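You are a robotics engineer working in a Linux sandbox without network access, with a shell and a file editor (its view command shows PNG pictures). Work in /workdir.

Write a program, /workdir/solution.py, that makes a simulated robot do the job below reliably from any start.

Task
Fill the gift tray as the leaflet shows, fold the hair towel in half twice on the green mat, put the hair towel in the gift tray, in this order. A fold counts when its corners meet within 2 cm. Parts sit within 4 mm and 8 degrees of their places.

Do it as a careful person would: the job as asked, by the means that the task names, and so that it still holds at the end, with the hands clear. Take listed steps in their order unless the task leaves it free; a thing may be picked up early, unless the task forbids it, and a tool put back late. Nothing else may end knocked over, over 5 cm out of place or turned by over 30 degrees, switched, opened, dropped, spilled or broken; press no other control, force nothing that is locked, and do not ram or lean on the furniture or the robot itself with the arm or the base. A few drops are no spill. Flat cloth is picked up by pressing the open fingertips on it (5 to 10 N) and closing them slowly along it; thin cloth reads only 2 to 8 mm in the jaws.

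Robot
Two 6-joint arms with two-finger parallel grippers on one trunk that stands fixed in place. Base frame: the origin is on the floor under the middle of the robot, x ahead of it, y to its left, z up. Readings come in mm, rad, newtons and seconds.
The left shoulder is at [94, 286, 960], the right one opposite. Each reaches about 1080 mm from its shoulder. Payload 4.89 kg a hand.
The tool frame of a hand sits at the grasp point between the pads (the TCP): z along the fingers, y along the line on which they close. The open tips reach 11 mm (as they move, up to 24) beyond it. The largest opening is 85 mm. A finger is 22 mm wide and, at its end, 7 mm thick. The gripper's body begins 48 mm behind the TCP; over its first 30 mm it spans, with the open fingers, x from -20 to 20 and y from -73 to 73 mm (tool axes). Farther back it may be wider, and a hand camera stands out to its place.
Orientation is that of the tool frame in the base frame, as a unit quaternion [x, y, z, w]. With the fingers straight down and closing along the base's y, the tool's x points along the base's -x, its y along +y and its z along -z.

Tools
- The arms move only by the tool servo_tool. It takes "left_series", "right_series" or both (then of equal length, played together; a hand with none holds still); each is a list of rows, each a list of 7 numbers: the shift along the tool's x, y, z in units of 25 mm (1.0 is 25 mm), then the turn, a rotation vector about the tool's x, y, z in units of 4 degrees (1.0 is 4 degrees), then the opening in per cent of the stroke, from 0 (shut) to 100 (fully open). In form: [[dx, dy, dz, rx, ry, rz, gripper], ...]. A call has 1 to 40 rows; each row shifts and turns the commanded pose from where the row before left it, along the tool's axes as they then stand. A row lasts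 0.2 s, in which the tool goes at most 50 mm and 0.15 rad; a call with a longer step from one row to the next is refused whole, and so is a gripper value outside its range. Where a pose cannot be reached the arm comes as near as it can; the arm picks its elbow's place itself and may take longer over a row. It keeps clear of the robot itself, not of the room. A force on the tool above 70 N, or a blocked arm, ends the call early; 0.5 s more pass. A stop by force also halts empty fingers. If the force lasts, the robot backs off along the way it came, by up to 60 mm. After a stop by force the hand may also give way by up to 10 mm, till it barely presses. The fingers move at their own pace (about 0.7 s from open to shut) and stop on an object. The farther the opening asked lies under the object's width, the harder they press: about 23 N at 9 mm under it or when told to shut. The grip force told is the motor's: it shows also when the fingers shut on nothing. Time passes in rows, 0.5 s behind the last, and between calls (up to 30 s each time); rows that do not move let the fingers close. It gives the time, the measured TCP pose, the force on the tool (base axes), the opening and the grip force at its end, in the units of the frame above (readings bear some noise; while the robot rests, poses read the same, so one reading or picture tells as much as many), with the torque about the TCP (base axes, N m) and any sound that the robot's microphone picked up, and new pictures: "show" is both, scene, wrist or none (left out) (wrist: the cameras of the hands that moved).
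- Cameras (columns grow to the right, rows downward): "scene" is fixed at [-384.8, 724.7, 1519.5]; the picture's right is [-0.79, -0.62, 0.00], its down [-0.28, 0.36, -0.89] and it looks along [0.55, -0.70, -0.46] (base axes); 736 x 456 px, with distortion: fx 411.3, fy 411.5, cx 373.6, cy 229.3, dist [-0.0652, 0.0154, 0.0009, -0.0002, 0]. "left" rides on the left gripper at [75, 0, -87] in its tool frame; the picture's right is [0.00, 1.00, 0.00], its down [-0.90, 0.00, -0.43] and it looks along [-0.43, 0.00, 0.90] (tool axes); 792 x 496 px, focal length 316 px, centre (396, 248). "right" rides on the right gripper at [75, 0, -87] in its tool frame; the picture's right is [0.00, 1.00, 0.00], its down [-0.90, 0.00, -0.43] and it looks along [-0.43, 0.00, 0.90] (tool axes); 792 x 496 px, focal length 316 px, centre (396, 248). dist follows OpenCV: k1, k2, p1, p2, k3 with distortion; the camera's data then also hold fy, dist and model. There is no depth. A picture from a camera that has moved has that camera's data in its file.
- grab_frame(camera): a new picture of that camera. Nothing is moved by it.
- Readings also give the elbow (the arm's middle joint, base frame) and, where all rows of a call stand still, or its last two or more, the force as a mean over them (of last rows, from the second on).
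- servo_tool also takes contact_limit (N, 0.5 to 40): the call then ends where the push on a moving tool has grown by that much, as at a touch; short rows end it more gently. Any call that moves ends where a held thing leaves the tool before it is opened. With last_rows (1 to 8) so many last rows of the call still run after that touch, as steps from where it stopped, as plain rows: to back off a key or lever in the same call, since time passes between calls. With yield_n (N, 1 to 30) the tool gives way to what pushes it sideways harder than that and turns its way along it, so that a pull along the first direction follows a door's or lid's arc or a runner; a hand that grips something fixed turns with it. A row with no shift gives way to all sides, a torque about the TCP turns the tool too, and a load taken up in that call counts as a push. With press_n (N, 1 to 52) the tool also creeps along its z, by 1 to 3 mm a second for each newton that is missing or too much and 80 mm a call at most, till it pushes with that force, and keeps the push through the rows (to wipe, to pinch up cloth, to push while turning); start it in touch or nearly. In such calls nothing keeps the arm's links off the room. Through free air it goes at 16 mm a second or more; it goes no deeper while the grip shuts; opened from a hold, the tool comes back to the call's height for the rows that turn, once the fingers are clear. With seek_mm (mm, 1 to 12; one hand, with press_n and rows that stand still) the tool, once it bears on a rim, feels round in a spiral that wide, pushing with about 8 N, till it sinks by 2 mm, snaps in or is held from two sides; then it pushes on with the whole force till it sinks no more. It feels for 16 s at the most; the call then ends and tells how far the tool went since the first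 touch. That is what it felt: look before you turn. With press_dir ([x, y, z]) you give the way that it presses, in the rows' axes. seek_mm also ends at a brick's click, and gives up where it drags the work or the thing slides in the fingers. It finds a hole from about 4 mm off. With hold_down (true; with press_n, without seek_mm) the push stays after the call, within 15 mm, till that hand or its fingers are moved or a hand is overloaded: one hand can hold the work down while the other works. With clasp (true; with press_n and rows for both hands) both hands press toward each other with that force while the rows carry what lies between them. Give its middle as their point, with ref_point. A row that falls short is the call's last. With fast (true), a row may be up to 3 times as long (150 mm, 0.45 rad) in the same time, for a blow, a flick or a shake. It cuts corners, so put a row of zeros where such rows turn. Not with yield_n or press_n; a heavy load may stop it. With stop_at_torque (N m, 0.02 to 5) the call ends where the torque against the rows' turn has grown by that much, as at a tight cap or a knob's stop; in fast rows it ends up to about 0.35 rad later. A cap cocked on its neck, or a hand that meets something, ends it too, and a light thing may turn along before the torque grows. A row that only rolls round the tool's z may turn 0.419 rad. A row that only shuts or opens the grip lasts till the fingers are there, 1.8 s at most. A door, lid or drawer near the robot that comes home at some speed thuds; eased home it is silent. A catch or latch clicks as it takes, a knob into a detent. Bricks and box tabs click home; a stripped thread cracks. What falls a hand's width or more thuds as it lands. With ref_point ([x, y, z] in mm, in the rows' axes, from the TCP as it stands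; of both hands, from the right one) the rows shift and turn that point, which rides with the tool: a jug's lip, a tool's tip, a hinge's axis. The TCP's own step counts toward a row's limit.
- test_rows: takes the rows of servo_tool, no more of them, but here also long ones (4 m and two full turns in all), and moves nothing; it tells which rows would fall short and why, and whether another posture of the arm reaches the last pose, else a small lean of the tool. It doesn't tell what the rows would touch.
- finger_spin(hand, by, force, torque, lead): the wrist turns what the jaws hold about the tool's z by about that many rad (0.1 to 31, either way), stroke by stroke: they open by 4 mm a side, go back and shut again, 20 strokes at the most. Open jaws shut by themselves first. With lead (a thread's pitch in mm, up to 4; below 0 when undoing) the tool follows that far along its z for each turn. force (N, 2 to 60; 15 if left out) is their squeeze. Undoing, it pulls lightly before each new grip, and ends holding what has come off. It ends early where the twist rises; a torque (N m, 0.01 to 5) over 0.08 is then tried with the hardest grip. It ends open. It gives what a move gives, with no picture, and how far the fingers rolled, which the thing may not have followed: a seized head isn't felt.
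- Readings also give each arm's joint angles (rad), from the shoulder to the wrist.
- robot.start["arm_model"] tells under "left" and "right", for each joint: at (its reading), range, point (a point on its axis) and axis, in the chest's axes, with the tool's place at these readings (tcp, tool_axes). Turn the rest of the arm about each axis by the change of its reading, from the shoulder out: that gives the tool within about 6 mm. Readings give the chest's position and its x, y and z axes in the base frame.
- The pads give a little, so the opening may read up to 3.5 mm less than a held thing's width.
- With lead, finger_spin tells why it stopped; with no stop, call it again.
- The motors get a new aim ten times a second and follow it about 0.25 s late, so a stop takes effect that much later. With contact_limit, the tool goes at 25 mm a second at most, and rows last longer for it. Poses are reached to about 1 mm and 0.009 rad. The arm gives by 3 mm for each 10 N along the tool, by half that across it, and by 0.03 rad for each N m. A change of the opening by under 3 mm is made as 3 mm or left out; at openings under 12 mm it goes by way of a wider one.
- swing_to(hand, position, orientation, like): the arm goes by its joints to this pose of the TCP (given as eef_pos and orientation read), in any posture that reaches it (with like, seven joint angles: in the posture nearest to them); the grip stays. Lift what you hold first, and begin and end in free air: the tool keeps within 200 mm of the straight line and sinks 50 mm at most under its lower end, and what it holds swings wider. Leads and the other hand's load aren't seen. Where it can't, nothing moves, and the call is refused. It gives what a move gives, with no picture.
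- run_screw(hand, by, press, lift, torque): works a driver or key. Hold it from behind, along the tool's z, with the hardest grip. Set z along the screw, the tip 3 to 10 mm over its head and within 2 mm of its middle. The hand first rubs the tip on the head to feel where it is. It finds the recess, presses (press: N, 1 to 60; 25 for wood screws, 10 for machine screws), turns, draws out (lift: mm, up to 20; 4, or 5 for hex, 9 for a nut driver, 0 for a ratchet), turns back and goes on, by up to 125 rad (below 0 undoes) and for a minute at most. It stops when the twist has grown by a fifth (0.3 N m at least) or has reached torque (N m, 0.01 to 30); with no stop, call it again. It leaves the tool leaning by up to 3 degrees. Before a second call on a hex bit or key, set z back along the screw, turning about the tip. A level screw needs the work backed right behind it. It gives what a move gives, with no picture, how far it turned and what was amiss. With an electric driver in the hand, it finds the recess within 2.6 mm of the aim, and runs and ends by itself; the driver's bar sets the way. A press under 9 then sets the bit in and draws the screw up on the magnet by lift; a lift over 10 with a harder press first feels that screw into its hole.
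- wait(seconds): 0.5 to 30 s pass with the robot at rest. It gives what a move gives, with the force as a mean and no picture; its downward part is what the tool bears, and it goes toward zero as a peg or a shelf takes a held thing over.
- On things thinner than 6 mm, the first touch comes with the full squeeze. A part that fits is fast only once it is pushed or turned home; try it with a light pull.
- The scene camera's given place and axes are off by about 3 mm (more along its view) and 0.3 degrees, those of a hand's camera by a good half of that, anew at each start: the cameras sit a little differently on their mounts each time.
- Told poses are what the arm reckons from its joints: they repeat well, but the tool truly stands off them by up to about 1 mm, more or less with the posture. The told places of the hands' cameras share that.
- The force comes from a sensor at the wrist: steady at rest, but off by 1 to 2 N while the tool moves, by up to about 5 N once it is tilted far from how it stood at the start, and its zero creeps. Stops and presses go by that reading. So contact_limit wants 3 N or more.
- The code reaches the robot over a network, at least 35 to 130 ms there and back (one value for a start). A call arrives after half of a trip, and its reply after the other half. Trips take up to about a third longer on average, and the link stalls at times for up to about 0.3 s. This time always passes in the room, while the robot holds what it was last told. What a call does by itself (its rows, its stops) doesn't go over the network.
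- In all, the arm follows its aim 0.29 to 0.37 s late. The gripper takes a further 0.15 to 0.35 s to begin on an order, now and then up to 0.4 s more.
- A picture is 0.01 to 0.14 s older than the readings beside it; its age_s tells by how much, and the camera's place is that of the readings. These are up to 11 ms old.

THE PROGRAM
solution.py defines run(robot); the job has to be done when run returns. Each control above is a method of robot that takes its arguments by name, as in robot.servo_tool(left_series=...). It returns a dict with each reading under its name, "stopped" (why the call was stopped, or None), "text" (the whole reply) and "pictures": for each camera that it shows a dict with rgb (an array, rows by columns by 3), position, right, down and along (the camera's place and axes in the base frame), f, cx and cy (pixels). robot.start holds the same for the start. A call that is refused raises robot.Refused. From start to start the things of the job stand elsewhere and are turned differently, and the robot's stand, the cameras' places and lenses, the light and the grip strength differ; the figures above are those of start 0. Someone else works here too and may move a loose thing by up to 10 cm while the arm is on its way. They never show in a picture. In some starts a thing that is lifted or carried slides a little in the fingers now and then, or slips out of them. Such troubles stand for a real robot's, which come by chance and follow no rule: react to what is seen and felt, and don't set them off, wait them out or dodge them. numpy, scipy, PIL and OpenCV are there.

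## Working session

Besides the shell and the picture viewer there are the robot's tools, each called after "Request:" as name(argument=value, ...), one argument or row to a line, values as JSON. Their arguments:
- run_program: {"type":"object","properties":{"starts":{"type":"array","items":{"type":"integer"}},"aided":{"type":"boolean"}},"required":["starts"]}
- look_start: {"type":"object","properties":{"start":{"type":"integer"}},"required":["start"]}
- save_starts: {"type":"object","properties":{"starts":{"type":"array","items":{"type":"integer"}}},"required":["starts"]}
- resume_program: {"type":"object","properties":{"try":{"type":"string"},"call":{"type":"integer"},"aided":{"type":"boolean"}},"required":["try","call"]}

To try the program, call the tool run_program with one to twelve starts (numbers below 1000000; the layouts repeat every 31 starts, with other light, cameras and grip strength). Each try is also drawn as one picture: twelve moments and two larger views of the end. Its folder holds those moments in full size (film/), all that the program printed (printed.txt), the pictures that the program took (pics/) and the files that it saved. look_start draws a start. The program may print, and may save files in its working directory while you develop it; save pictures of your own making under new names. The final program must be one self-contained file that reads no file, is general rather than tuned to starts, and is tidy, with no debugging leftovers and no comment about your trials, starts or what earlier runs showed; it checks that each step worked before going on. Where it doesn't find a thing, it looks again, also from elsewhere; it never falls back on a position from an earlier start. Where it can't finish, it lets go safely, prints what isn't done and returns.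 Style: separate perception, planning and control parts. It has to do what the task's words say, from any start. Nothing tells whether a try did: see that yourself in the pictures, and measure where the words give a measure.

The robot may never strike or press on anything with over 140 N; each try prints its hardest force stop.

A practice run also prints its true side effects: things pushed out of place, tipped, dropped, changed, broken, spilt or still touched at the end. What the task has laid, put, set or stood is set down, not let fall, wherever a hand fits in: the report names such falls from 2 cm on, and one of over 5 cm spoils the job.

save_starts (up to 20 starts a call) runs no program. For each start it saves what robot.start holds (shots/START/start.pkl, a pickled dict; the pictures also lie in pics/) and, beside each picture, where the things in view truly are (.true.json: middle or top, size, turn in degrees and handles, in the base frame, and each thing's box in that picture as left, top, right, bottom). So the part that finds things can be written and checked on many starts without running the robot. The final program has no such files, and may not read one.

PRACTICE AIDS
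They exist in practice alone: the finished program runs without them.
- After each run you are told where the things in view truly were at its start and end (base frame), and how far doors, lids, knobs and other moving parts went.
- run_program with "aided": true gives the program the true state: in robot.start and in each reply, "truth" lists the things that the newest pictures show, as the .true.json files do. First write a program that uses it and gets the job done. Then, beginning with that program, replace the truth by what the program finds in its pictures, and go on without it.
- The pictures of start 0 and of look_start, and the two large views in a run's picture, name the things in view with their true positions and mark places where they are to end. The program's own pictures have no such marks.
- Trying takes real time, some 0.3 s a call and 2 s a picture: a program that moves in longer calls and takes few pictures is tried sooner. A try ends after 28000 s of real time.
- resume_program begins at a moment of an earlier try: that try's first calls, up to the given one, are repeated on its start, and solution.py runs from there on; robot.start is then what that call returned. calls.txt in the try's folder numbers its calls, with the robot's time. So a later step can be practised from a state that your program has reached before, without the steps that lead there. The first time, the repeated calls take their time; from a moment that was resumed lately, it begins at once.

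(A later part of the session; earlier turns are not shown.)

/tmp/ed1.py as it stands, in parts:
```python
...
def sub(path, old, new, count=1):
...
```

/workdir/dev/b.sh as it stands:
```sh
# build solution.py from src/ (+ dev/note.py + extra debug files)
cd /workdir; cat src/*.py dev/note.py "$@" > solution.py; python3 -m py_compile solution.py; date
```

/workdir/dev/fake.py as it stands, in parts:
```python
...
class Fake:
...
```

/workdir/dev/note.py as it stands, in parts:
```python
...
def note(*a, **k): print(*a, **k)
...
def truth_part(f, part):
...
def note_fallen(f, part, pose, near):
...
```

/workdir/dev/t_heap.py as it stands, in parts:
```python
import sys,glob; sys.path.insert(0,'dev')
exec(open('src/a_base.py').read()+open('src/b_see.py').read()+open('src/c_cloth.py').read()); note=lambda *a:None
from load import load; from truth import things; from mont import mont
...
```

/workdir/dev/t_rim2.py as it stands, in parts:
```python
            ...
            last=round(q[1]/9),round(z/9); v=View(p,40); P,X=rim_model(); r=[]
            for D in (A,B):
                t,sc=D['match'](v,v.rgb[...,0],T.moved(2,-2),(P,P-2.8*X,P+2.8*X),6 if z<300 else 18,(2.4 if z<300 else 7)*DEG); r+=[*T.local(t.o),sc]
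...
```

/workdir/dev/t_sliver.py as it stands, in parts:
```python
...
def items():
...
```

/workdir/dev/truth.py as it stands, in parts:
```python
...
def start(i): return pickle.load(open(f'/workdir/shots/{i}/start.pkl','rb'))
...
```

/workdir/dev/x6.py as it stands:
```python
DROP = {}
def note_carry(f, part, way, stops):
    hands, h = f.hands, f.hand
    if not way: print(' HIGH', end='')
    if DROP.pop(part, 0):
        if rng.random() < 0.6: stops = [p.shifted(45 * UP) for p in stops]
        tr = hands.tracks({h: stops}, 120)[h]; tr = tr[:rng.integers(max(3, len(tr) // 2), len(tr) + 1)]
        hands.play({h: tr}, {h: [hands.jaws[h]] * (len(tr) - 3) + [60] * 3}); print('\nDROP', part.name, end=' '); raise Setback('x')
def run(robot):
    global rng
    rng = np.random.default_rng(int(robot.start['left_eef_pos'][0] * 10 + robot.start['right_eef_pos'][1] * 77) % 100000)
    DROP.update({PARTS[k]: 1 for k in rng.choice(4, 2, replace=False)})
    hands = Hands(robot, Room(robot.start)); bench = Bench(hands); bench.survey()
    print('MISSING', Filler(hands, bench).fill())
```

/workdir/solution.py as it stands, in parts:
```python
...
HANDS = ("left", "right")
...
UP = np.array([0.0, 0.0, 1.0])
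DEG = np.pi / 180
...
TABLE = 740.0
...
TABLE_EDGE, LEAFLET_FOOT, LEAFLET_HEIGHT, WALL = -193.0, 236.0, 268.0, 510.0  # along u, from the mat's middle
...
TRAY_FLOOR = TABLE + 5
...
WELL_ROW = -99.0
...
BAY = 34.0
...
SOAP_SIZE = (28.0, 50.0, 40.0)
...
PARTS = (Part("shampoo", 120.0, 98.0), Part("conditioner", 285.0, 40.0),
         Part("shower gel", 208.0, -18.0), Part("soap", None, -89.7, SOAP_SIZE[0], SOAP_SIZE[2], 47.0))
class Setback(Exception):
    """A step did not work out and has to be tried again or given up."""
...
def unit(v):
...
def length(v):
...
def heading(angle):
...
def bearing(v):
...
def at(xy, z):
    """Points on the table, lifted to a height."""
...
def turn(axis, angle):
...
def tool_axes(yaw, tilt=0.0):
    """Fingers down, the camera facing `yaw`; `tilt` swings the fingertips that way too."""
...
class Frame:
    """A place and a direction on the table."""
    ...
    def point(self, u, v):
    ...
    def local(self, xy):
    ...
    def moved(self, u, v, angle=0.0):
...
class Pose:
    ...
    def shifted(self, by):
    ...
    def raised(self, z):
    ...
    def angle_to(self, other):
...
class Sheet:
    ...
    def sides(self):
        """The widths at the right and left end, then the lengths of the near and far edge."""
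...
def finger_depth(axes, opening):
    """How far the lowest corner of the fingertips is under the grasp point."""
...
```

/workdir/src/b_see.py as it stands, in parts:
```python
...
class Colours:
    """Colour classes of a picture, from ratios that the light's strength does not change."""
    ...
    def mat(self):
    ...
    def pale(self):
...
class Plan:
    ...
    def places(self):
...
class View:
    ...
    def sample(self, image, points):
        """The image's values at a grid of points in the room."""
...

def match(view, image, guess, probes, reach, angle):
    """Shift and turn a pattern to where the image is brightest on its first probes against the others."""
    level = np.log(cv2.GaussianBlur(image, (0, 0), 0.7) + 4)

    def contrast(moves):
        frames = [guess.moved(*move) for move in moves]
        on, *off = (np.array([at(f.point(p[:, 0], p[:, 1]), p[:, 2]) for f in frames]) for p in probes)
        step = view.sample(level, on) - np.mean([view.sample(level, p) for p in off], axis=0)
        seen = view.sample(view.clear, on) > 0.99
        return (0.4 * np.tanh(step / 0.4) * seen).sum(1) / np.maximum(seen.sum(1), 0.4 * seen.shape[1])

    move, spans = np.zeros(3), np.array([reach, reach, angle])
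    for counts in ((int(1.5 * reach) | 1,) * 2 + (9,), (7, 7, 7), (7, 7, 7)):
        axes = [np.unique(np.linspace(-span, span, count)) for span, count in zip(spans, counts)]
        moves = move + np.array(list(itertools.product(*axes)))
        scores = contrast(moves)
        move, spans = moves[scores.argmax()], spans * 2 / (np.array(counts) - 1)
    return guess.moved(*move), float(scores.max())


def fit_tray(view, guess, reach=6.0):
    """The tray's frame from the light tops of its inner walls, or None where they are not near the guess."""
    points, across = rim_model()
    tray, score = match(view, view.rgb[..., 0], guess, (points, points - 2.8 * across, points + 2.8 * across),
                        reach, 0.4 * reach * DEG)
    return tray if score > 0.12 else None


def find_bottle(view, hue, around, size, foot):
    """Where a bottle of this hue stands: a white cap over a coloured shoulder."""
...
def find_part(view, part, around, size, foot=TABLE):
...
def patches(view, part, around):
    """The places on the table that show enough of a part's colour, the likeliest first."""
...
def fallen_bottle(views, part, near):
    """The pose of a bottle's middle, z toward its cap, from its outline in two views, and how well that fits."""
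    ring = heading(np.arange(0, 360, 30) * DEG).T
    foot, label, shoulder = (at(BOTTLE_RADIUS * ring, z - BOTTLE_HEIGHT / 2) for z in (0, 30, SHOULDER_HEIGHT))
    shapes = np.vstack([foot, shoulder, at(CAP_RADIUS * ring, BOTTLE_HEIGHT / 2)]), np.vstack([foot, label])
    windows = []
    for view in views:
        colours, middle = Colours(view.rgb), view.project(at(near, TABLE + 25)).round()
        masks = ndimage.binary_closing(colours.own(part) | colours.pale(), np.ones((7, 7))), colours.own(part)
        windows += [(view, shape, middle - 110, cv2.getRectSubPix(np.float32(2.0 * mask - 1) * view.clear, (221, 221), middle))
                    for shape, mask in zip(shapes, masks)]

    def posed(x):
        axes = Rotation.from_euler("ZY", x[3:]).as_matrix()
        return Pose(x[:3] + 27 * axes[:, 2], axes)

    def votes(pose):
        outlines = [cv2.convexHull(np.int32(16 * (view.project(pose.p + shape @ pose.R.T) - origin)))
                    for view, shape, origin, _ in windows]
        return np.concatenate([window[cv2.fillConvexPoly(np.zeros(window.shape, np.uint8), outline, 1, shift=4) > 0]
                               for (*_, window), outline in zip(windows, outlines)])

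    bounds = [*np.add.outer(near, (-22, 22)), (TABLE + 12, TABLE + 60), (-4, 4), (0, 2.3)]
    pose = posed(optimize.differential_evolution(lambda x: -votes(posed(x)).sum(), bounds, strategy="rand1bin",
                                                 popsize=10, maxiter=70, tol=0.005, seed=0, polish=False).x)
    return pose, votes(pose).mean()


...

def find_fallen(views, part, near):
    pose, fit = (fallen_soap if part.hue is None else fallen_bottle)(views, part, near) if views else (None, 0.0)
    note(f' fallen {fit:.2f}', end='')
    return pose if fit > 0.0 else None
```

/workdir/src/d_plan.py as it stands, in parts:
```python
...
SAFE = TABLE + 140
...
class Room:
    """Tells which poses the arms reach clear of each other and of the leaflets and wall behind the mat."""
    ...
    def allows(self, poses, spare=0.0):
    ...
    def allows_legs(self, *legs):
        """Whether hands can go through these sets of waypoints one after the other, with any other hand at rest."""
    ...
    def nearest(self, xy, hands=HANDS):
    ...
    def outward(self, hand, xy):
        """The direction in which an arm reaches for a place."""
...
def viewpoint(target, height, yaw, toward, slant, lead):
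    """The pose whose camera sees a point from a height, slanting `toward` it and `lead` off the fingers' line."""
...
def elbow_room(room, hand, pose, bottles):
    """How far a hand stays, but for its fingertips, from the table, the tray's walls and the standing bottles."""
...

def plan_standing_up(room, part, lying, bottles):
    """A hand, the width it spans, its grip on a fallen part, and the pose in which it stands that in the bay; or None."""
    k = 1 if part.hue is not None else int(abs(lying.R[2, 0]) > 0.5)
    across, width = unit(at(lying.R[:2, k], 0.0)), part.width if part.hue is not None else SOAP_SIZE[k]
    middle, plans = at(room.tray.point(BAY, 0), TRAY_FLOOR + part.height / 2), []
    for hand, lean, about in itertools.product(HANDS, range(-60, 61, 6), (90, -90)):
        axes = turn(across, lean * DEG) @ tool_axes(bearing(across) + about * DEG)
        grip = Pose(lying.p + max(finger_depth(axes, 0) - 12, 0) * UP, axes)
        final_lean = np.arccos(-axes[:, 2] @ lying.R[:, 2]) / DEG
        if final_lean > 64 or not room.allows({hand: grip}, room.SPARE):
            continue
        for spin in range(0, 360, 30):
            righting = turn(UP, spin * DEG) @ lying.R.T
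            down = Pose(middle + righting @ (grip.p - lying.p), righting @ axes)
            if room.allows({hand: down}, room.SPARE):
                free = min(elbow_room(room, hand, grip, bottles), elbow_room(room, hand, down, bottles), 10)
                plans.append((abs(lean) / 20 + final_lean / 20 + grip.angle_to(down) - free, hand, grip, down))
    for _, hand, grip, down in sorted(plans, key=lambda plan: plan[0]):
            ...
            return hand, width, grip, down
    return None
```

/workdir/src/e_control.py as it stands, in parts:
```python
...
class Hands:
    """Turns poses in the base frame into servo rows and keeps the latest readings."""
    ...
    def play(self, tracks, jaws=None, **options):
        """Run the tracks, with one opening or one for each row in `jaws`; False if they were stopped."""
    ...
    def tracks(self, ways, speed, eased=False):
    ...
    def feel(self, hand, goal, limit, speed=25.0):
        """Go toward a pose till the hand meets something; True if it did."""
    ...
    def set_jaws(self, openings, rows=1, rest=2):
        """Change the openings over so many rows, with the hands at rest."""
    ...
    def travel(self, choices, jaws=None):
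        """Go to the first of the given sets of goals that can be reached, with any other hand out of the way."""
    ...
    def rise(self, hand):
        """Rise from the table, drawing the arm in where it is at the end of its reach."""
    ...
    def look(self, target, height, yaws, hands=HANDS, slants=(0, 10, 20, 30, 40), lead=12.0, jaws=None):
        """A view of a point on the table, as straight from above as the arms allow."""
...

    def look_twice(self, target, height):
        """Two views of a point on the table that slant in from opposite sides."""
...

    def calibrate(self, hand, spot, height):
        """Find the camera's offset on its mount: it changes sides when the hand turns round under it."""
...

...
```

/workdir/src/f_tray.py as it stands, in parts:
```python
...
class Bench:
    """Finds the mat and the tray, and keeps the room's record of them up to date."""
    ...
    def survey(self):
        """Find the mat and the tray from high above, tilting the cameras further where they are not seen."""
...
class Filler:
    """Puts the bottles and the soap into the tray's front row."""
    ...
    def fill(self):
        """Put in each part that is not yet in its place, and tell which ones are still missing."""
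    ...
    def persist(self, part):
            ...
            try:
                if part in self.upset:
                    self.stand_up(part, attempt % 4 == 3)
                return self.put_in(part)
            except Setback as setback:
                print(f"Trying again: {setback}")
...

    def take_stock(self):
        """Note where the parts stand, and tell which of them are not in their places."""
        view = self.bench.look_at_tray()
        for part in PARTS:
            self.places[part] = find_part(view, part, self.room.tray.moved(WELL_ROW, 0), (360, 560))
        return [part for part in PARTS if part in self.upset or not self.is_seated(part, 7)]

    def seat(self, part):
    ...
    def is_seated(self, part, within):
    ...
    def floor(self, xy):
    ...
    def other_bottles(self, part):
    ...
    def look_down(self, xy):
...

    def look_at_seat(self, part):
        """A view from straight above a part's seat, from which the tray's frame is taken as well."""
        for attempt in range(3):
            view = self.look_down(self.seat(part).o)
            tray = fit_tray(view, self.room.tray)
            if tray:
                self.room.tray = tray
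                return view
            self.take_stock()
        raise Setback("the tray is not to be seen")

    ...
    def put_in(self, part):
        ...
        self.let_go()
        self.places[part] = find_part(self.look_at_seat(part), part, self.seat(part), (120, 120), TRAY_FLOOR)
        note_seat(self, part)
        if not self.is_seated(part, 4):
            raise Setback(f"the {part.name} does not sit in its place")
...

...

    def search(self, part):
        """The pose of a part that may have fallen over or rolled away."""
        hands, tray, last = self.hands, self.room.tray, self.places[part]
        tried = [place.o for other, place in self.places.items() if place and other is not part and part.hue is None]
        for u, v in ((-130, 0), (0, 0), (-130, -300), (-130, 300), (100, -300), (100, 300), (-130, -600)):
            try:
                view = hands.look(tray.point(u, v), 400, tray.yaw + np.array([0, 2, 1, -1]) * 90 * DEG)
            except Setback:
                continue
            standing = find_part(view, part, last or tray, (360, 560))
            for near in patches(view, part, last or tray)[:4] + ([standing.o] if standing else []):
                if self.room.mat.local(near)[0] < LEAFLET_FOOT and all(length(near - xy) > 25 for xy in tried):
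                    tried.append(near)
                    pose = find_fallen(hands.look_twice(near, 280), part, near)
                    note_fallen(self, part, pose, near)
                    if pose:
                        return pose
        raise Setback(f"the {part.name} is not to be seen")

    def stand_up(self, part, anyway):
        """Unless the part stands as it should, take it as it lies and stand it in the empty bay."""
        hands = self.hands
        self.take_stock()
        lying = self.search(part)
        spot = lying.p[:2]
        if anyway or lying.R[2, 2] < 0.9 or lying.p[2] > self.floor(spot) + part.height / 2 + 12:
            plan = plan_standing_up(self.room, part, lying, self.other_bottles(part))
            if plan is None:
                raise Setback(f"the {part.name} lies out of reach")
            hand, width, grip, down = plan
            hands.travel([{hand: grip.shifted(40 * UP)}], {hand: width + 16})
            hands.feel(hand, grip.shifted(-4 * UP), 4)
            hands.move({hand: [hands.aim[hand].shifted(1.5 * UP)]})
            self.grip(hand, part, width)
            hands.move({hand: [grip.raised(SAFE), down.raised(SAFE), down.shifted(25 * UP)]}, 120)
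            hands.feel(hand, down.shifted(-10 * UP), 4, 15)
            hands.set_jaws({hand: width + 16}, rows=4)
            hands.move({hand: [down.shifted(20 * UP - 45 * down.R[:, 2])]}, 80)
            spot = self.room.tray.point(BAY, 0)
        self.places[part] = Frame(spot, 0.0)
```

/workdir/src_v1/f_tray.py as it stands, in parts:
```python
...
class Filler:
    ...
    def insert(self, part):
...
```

```bash
cd /workdir && cat > /tmp/ed8.py <<'EOF'
exec(open('/tmp/ed1.py').read().split("P='src")[0])
P='src/b_see.py'
sub(P,'def match(view, image, guess, probes, reach, angle):','def match(view, image, guess, probes, reach, angle, hidden=False):')
sub(P,'''    level = np.log(cv2.GaussianBlur(image, (0, 0), 0.7) + 4)

    def contrast''','''    level, clear = np.log(cv2.GaussianBlur(image, (0, 0), 0.7) + 4), view.clear * np.logical_not(hidden)

    def contrast''')
sub(P,"seen = view.sample(view.clear, on) > 0.99","seen = view.sample(clear, on) > 0.99")
sub(P,'''    tray, score = match(view, view.rgb[..., 0], guess, (points, points - 2.8 * across, points + 2.8 * across),
                        reach, 0.4 * reach * DEG)''','''    parts = ndimage.binary_dilation(ndimage.binary_opening(Colours(view.rgb).pale(), iterations=3), iterations=4)
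    tray, score = match(view, view.rgb[..., 0], guess, (points, points - 2.8 * across, points + 2.8 * across),
                        reach, 0.4 * reach * DEG, parts)''')
sub(P,'''def find_fallen(views, part, near):
''','''def find_fallen(views, part, near, foot):
    """The pose of a part's middle however it stands or lies, z toward its top; or None."""
    tops = [find_bottle(view, part.hue, Frame(near, 0.0), (90, 90), foot) for view in views if part.hue is not None]
    if tops and all(tops) and np.ptp([top.o for top in tops], axis=0).max() < 6:
        return Pose(at(np.mean([top.o for top in tops], axis=0), foot + part.height / 2), np.eye(3))
''')
sub(P,'from its outline in two views,','from its outline in several views,')
P='src/e_control.py'
s=open(P).read(); i=s.index('    def look_twice'); j=s.index('    def calibrate')
s=s[:i]+'''    def look_around(self, target, height):
        """Views of a point on the table that slant in from three sides."""
        sights = [(h, bearing(self.room.outward(h, target)) + yaw * DEG, lean * DEG)
                  for lean in (0, 15, 30) for h in self.room.nearest(target) for yaw in (0, 180, 45, -45)]
        for hand, yaw, lean in sights:
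            ways = np.tan(lean) * self.room.outward(hand, target) + 0.3 * heading(yaw + np.array([120, 0, -120]) * DEG).T
            poses = [viewpoint(target, height, yaw, unit(way), np.arctan(length(way)), 0.0) for way in ways]
            if self.room.allows_legs({hand: poses}):
                return [self.view(*self.travel([{hand: pose}], {hand: 0.0})) for pose in poses]
        return []

'''+s[j:]
open(P,'w').write(s)
P='src/d_plan.py'
s=open(P).read(); s=s[:s.index('def plan_standing_up')]
s+='''def plan_retrieval(room, part, lying, bottles):
    """A hand, the width it spans, its grip on a fallen part, and the pose in which it stands that in the bay; or None.

    Where the hand has no room to lean so far, it lays the part down in the bay, top toward the arm, for a second go.
    """
    top, k = lying.R[:, 2], 1 if part.hue is not None else int(abs(lying.R[2, 0]) > 0.5)
    across, width = unit(at(lying.R[:2, k], 0.0)), part.width if part.hue is not None else SOAP_SIZE[k]
    levelling = turn(np.cross(UP, top), np.arcsin(top[2])) if top[2] < 0.9 else np.eye(3)
    bay, plans = room.tray.point(BAY, 0), []
    for hand, lean, about, stands in itertools.product(HANDS, range(-60, 61, 6), (90, -90), (True, False)):
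        axes = turn(across, lean * DEG) @ tool_axes(bearing(across) + about * DEG)
        grip = Pose(lying.p + max(finger_depth(axes, 0) - 12, 0) * UP, axes)
        righting, height = (lying.R.T, part.height / 2) if stands else (levelling, 20.0)
        final_lean = np.arccos(-righting[2] @ axes[:, 2]) / DEG
        if final_lean > 64 or not room.allows({hand: grip}, room.SPARE):
            continue
        free = elbow_room(room, hand, grip, bottles)
        for spin in range(0, 360, 30) if free > -8 else ():
            move = turn(UP, spin * DEG) @ righting
            down = Pose(at(bay, TRAY_FLOOR + height) + move @ (grip.p - lying.p), move @ axes)
            if room.allows({hand: down}, room.SPARE) and elbow_room(room, hand, down, bottles) > 0:
                detour = 0 if stands else 24 + 10 * (move @ top)[:2] @ room.outward(hand, bay)
                plans.append(((abs(lean) + final_lean) / 20 + grip.angle_to(down) + detour - 2 * min(free, 8), hand, grip, down))
    for _, hand, grip, down in sorted(plans, key=lambda plan: plan[0]):
        if room.allows_legs({hand: [grip.raised(SAFE), grip, grip.raised(SAFE), down.raised(SAFE), down]}):
            note(f' [{hand[0]} lean {np.degrees(np.arccos(-grip.R[2, 2])):.0f}>{np.degrees(np.arccos(-down.R[2, 2])):.0f} free {elbow_room(room, hand, grip, bottles):.0f}]', end='')
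            return hand, width, grip, down
    return None


'''
open(P,'w').write(s)
P='src/f_tray.py'
sub(P,'''                if part in self.upset:
                    self.stand_up(part, attempt % 4 == 3)
                return self.put_in(part)
''','''                if (part not in self.upset and attempt < 2) or self.stand_up(part, attempt == 4):
                    self.put_in(part)
                return
''')
sub(P,'''        self.places[part] = find_part(self.look_at_seat(part), part, self.seat(part), (120, 120), TRAY_FLOOR)''',
'''        self.places[part] = find_part(self.look_down(seat.p[:2]), part, self.seat(part), (120, 120), TRAY_FLOOR)''')
sub(P,'''    def look_at_seat(self, part):
        """A view from straight above a part's seat, from which the tray's frame is taken as well."""
        for attempt in range(3):
            view = self.look_down(self.seat(part).o)
            tray = fit_tray(view, self.room.tray)
            if tray:
                self.room.tray = tray
                return view
''','''    def look_at_seat(self, part):
        """Take the tray's frame anew, from straight above a part's seat."""
        for attempt in range(3):
            tray = fit_tray(self.look_down(self.seat(part).o), self.room.tray)
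            if tray:
                self.room.tray = tray
                return
''')
sub(P,'''        for part in PARTS:
            self.places[part] = find_part(view, part, self.room.tray.moved(WELL_ROW, 0), (360, 560))
''','''        for part in PARTS:
            self.places[part] = find_part(view, part, self.room.tray.moved(WELL_ROW, 0), (360, 560))
        note_stock(self)
''')
s=open(P).read(); s=s[:s.index('    def search')]
s+='''    def search(self, part):
        """The pose of a part that may have fallen over or rolled away, or None."""
        hands, tray = self.hands, self.room.tray
        last = self.places[part] or self.seat(part)
        tried = self.other_bottles(part) if part.hue is None else []
        for u, v in ((-130, 0), (0, 0), (-130, -300), (-130, 300), (100, -300), (100, 300), (-130, -600)):
            try:
                view = hands.look(tray.point(u, v), 400, tray.yaw + np.array([0, 2, 1, -1]) * 90 * DEG)
            except Setback:
                continue
            standing = find_part(view, part, last, (360, 560))
            for near in patches(view, part, last)[:4] + ([standing.o] if standing else []):
                if self.room.mat.local(near)[0] < LEAFLET_FOOT and all(length(near - xy) > 25 for xy in tried):
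                    tried.append(near)
                    pose = find_fallen(hands.look_around(near, 280), part, near, self.floor(near))
                    note_fallen(self, part, pose, near)
                    if pose:
                        return pose
        return None

    def stand_up(self, part, anyway):
        """Bring a part to stand, in the empty bay unless it stands already; False if it is lost."""
        self.take_stock()
        for go in range(3):
            pose = self.search(part)
            if pose is None:
                return False
            self.places[part] = Frame(pose.p[:2], 0.0)
            standing = pose.R[2, 2] > 0.9 and pose.p[2] < self.floor(pose.p) + part.height / 2 + 12
            if standing and (go or not anyway):
                return True
            self.retrieve(part, pose)
        raise Setback(f"the {part.name} does not stand")

    def retrieve(self, part, lying):
        hands, plan = self.hands, plan_retrieval(self.room, part, lying, self.other_bottles(part))
        if plan is None:
            raise Setback(f"the {part.name} lies out of reach")
        hand, width, grip, down = plan
        hands.travel([{hand: grip.raised(SAFE)}], {hand: width + 16})
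        hands.feel(hand, grip.shifted(-4 * UP), 4)
        hands.move({hand: [hands.aim[hand].shifted(1.5 * UP)]})
        self.grip(hand, part, width)
        hands.move({hand: [grip.raised(SAFE), down.raised(SAFE), down.shifted(25 * UP)]}, 120)
        hands.feel(hand, down.shifted(-12 * UP), 4, 15)
        hands.set_jaws({hand: width + 16}, rows=4)
        hands.feel(hand, down.shifted(20 * UP - 40 * down.R[:, 2]), 8)
        hands.rise(hand)
        self.places[part] = self.room.tray.moved(BAY, 0)


'''
open(P,'w').write(s)
sub('src/f_tray.py','if not self.is_seated(part, 4):','if not self.is_seated(part, 4.5):')
open('dev/note.py','a').write('''def note_stock(f):
    for part in PARTS:
        t, p = truth_part(f, part), f.places[part]
        if t and t['tilt'] < 5 and (p is None or length(p.o - t['centre'][:2]) > 8): print(f' STOCK {part.name[:4]}', p and round(length(p.o - t['centre'][:2])), end='')
''')
open('dev/x6.py','w').write('''DROP = {}
def note_carry(f, part, way, stops):
    hands, h = f.hands, f.hand
    if not way: print(' HIGH', end='')
    if DROP.pop(part, 0):
        tr = hands.tracks({h: stops}, 120)[h]; u = np.array([hands.room.tray.local(p.p)[0] for p in tr]); k = max(3, min(len(tr), np.argmax(u > rng.uniform(-150, -105)) + 3)); tr = tr[:k]
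        hands.play({h: tr}, {h: [hands.jaws[h]] * (len(tr) - 3) + [60] * 3}); print('\\nDROP', part.name, end=' '); raise Setback('x')
def run(robot):
    global rng
    rng = np.random.default_rng(int(robot.start['left_eef_pos'][0] * 10 + robot.start['right_eef_pos'][1] * 77) % 100000)
    DROP.update({PARTS[k]: 1 for k in rng.choice(4, 3, replace=False)})
    hands = Hands(robot, Room(robot.start)); bench = Bench(hands); bench.survey()
    print('MISSING', [p.name for p in Filler(hands, bench).fill()])
''')
EOF
python3 /tmp/ed8.py && bash dev/b.sh dev/x6.py && cat > dev/t_ret.py <<'EOF'
import sys,time; sys.path.insert(0,'dev')
from fake import Fake
exec(open('solution.py').read())
for i,m in {1:(825,-205,0),3:(855,175,90),28:(825,95,0)}.items():
    r=Fake(i); room=Room(r.start); M=Frame(np.array(m[:2],float),m[2]*DEG); room.mat=M; room.tray=T=M.moved(55,390); t=time.time()
    for (u,v,z,yaw,tilt) in ((-24,35,33,0,72),(34,0,21,0,90),(34,0,21,180,90),(-190,60,16,90,90),(-190,60,16,180,90),(-99,40,43,80,90)):
        P=Pose(at(T.point(u,v),TABLE+z),Rotation.from_euler('ZY',[T.yaw+yaw*DEG,tilt*DEG]).as_matrix())
        if not plan_retrieval(room,PARTS[1],P,[T.point(-99,98),T.point(-190,-18)]): print(' NONE',end='')
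    print(i,round(time.time()-t))
EOF
python3 dev/t_ret.py; sed -i 's/for D in (A,B):/for D in (A,):/; s/t,sc=D\[.match.\].*; r+=\[\*T.local(t.o),sc\]/t=fit_tray(v,T.moved(2,-2),6 if z<300 else 18); r=T.local(t.o) if t else (99,99)/; s/:{r\[0\]-r\[3\].*")/:{r[0]:.0f},{r[1]:.0f}")/' dev/t_rim2.py; python3 dev/t_rim2.py
```

```text
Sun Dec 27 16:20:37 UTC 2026
 [l lean 24>6 free 23] [l lean 0>0 free 55] [l lean 30>60 free 19] [l lean 48>42 free 11] [l lean 30>60 free 13] [l lean 0>0 free 15]1 1
 [l lean 24>6 free 23] [l lean 0>0 free 55] [r lean 48>42 free 26] [l lean 30>60 free 19] [l lean 60>30 free 21] [l lean 0>0 free 15]3 2
 [l lean 18>54 free 55] [l lean 0>0 free 55] [l lean 30>60 free 19] [l lean 48>42 free 11] [l lean 30>60 free 13] [l lean 0>0 free 15]28 1
708 H:-1,-1 -2:1,-2 97:1,0 37:1,-0 H:-1,-1 37:0,-2 .. -92:1,-0 H:-2,-1 -92:1,-0 -97:-0,-9 H:-2,-2 -93:-0,-10 H:-2,-1
733 H:3,-2 -3:3,0 96:1,-3 H:3,-2 96:1,-3 40:2,-2 .. 40:2,-2 -17:2,-3 H:4,-2 -18:2,-3 -91:2,-2 H:3,-2 H:3,-2
713 H:1,2 3:1,-0 100:4,2 H:1,2 41:4,2 -17:3,1 .. 41:4,2 -17:3,1 -89:3,2 H:1,2 -89:3,1 H:1,1 H:1,2
710 H:0,0 1:1,0 98:0,1 40:0,1 H:0,1 41:1,0 .. 40:0,1 H:0,1 41:1,0 -18:1,0 H:0,1 -89:1,0 H:0,-0
711 H:0,-2 -2:2,-1 96:-1,0 H:1,-2 40:2,-1 H:0,-2 .. H:1,-2 40:2,-1 H:0,-2 39:-1,-0 -20:-0,0 -90:0,-0 H:0,-2<string>:829: RuntimeWarning: invalid value encountered in arccos
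```

```bash
cd /workdir && ls -la src dev && wc -l src/*.py
```

```text
dev:
total 356
drwxr-xr-x  2 agent agent  4096 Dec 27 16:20 .
drwxr-xr-x 11 agent agent  4096 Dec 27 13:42 ..
-rw-r--r--  1 agent agent   164 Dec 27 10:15 b.sh
-rw-r--r--  1 agent agent   307 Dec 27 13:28 bv.sh
-rw-r--r--  1 agent agent    35 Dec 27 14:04 cfg.py
-rw-r--r--  1 agent agent   365 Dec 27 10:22 crop.py
-rw-r--r--  1 agent agent  4937 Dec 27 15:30 dry.py
-rw-r--r--  1 agent agent   589 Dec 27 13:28 dry4.py
-rw-r--r--  1 agent agent   937 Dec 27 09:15 e1.py
-rw-r--r--  1 agent agent  6881 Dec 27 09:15 e10.py
-rw-r--r--  1 agent agent  3833 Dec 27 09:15 e11.py
-rw-r--r--  1 agent agent  2333 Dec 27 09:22 e12.py
-rw-r--r--  1 agent agent  7463 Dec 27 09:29 e13.py
-rw-r--r--  1 agent agent  7075 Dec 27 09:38 e14.py
-rw-r--r--  1 agent agent  1427 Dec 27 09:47 e15.py
-rw-r--r--  1 agent agent   559 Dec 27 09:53 e16.py
-rw-r--r--  1 agent agent   972 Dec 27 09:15 e2.py
-rw-r--r--  1 agent agent  1146 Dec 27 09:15 e3.py
-rw-r--r--  1 agent agent   929 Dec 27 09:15 e4.py
-rw-r--r--  1 agent agent  1840 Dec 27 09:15 e5.py
-rw-r--r--  1 agent agent  1402 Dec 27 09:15 e6.py
-rw-r--r--  1 agent agent  1254 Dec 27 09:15 e7.py
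-rw-r--r--  1 agent agent  1232 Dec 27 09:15 e8.py
-rw-r--r--  1 agent agent  4449 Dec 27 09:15 e9.py
-rw-r--r--  1 agent agent  1453 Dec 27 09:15 fake.py
-rw-r--r--  1 agent agent  1899 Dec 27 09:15 fitcoll.py
-rw-r--r--  1 agent agent  1961 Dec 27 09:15 fitcoll2.py
-rw-r--r--  1 agent agent   745 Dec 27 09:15 fitcoll3.py
-rw-r--r--  1 agent agent  1029 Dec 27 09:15 geo.py
-rw-r--r--  1 agent agent   731 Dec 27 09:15 heaps.py
-rw-r--r--  1 agent agent    56 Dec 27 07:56 last.sh
-rw-r--r--  1 agent agent  3263 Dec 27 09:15 lib0.py
-rw-r--r--  1 agent agent   212 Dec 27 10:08 load.py
-rw-r--r--  1 agent agent   141 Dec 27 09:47 mk.sh
-rw-r--r--  1 agent agent   342 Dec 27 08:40 mkv.sh
-rw-r--r--  1 agent agent  1467 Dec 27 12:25 model.py
-rw-r--r--  1 agent agent   922 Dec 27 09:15 mont.py
-rw-r--r--  1 agent agent  3814 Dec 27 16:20 note.py
-rw-r--r--  1 agent agent  3895 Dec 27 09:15 p1_base.py
-rw-r--r--  1 agent agent  3657 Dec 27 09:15 p2_control.py
-rw-r--r--  1 agent agent   157 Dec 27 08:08 pics.sh
-rw-r--r--  1 agent agent   158 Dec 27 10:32 sub.py
-rw-r--r--  1 agent agent   901 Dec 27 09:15 summ.py
-rw-r--r--  1 agent agent   638 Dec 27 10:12 t2.py
-rw-r--r--  1 agent agent  1690 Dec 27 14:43 t_close.py
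-rw-r--r--  1 agent agent  1011 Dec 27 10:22 t_col.py
-rw-r--r--  1 agent agent   861 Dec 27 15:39 t_drop.py
-rw-r--r--  1 agent agent  1208 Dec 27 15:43 t_drop2.py
-rw-r--r--  1 agent agent   783 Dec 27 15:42 t_drop3.py
-rw-r--r--  1 agent agent   886 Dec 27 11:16 t_end.py
-rw-r--r--  1 agent agent   789 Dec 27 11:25 t_f1.py
-rw-r--r--  1 agent agent  1879 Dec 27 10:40 t_heap.py
-rw-r--r--  1 agent agent  1135 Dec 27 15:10 t_held.py
-rw-r--r--  1 agent agent  1049 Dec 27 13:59 t_iv.py
-rw-r--r--  1 agent agent   981 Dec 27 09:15 t_kin.py
-rw-r--r--  1 agent agent   605 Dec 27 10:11 t_layout.py
-rw-r--r--  1 agent agent  1233 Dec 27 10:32 t_pre.py
-rw-r--r--  1 agent agent   419 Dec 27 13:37 t_reach.py
-rw-r--r--  1 agent agent   675 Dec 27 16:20 t_ret.py
-rw-r--r--  1 agent agent  1961 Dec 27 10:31 t_rim.py
-rw-r--r--  1 agent agent  1248 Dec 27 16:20 t_rim2.py
-rw-r--r--  1 agent agent  2237 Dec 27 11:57 t_run.py
-rw-r--r--  1 agent agent  1780 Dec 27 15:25 t_sliver.py
-rw-r--r--  1 agent agent  1092 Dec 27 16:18 t_soap.py
-rw-r--r--  1 agent agent  1133 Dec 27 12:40 t_st.py
-rw-r--r--  1 agent agent  1344 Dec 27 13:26 t_st2.py
-rw-r--r--  1 agent agent  1073 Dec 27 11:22 t_stow.py
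-rw-r--r--  1 agent agent   703 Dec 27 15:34 t_stow2.py
-rw-r--r--  1 agent agent  1179 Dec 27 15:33 t_stow3.py
-rw-r--r--  1 agent agent  1612 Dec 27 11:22 t_strip.py
-rw-r--r--  1 agent agent  1200 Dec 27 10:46 t_wall.py
-rw-r--r--  1 agent agent   396 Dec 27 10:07 truth.py
-rw-r--r--  1 agent agent   476 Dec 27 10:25 x1.py
-rw-r--r--  1 agent agent  1660 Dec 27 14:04 x2.py
-rw-r--r--  1 agent agent  1431 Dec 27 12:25 x3.py
-rw-r--r--  1 agent agent  1084 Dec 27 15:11 x4.py
-rw-r--r--  1 agent agent  1680 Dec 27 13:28 x4head.py
-rw-r--r--  1 agent agent  1432 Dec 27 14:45 x5.py
-rw-r--r--  1 agent agent   840 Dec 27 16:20 x6.py
-rw-r--r--  1 agent agent 12002 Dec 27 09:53 x_cloth.py
-rw-r--r--  1 agent agent  6546 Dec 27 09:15 x_common.py

src:
total 108
drwxr-xr-x  2 agent agent  4096 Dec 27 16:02 .
drwxr-xr-x 11 agent agent  4096 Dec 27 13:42 ..
-rw-r--r--  1 agent agent  4555 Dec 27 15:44 a_base.py
-rw-r--r--  1 agent agent 15187 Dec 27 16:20 b_see.py
-rw-r--r--  1 agent agent  7612 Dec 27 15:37 c_cloth.py
-rw-r--r--  1 agent agent 13686 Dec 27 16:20 d_plan.py
-rw-r--r--  1 agent agent 16132 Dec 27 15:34 d_plan2.py
-rw-r--r--  1 agent agent  8137 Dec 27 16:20 e_control.py
-rw-r--r--  1 agent agent 11726 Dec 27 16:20 f_tray.py
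-rw-r--r--  1 agent agent 10899 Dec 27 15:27 g_towel.py
-rw-r--r--  1 agent agent   143 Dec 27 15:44 h_run.py
  165 src/a_base.py
  283 src/b_see.py
  147 src/c_cloth.py
  250 src/d_plan.py
  285 src/d_plan2.py
  158 src/e_control.py
  240 src/f_tray.py
  210 src/g_towel.py
    5 src/h_run.py
 1743 total
```

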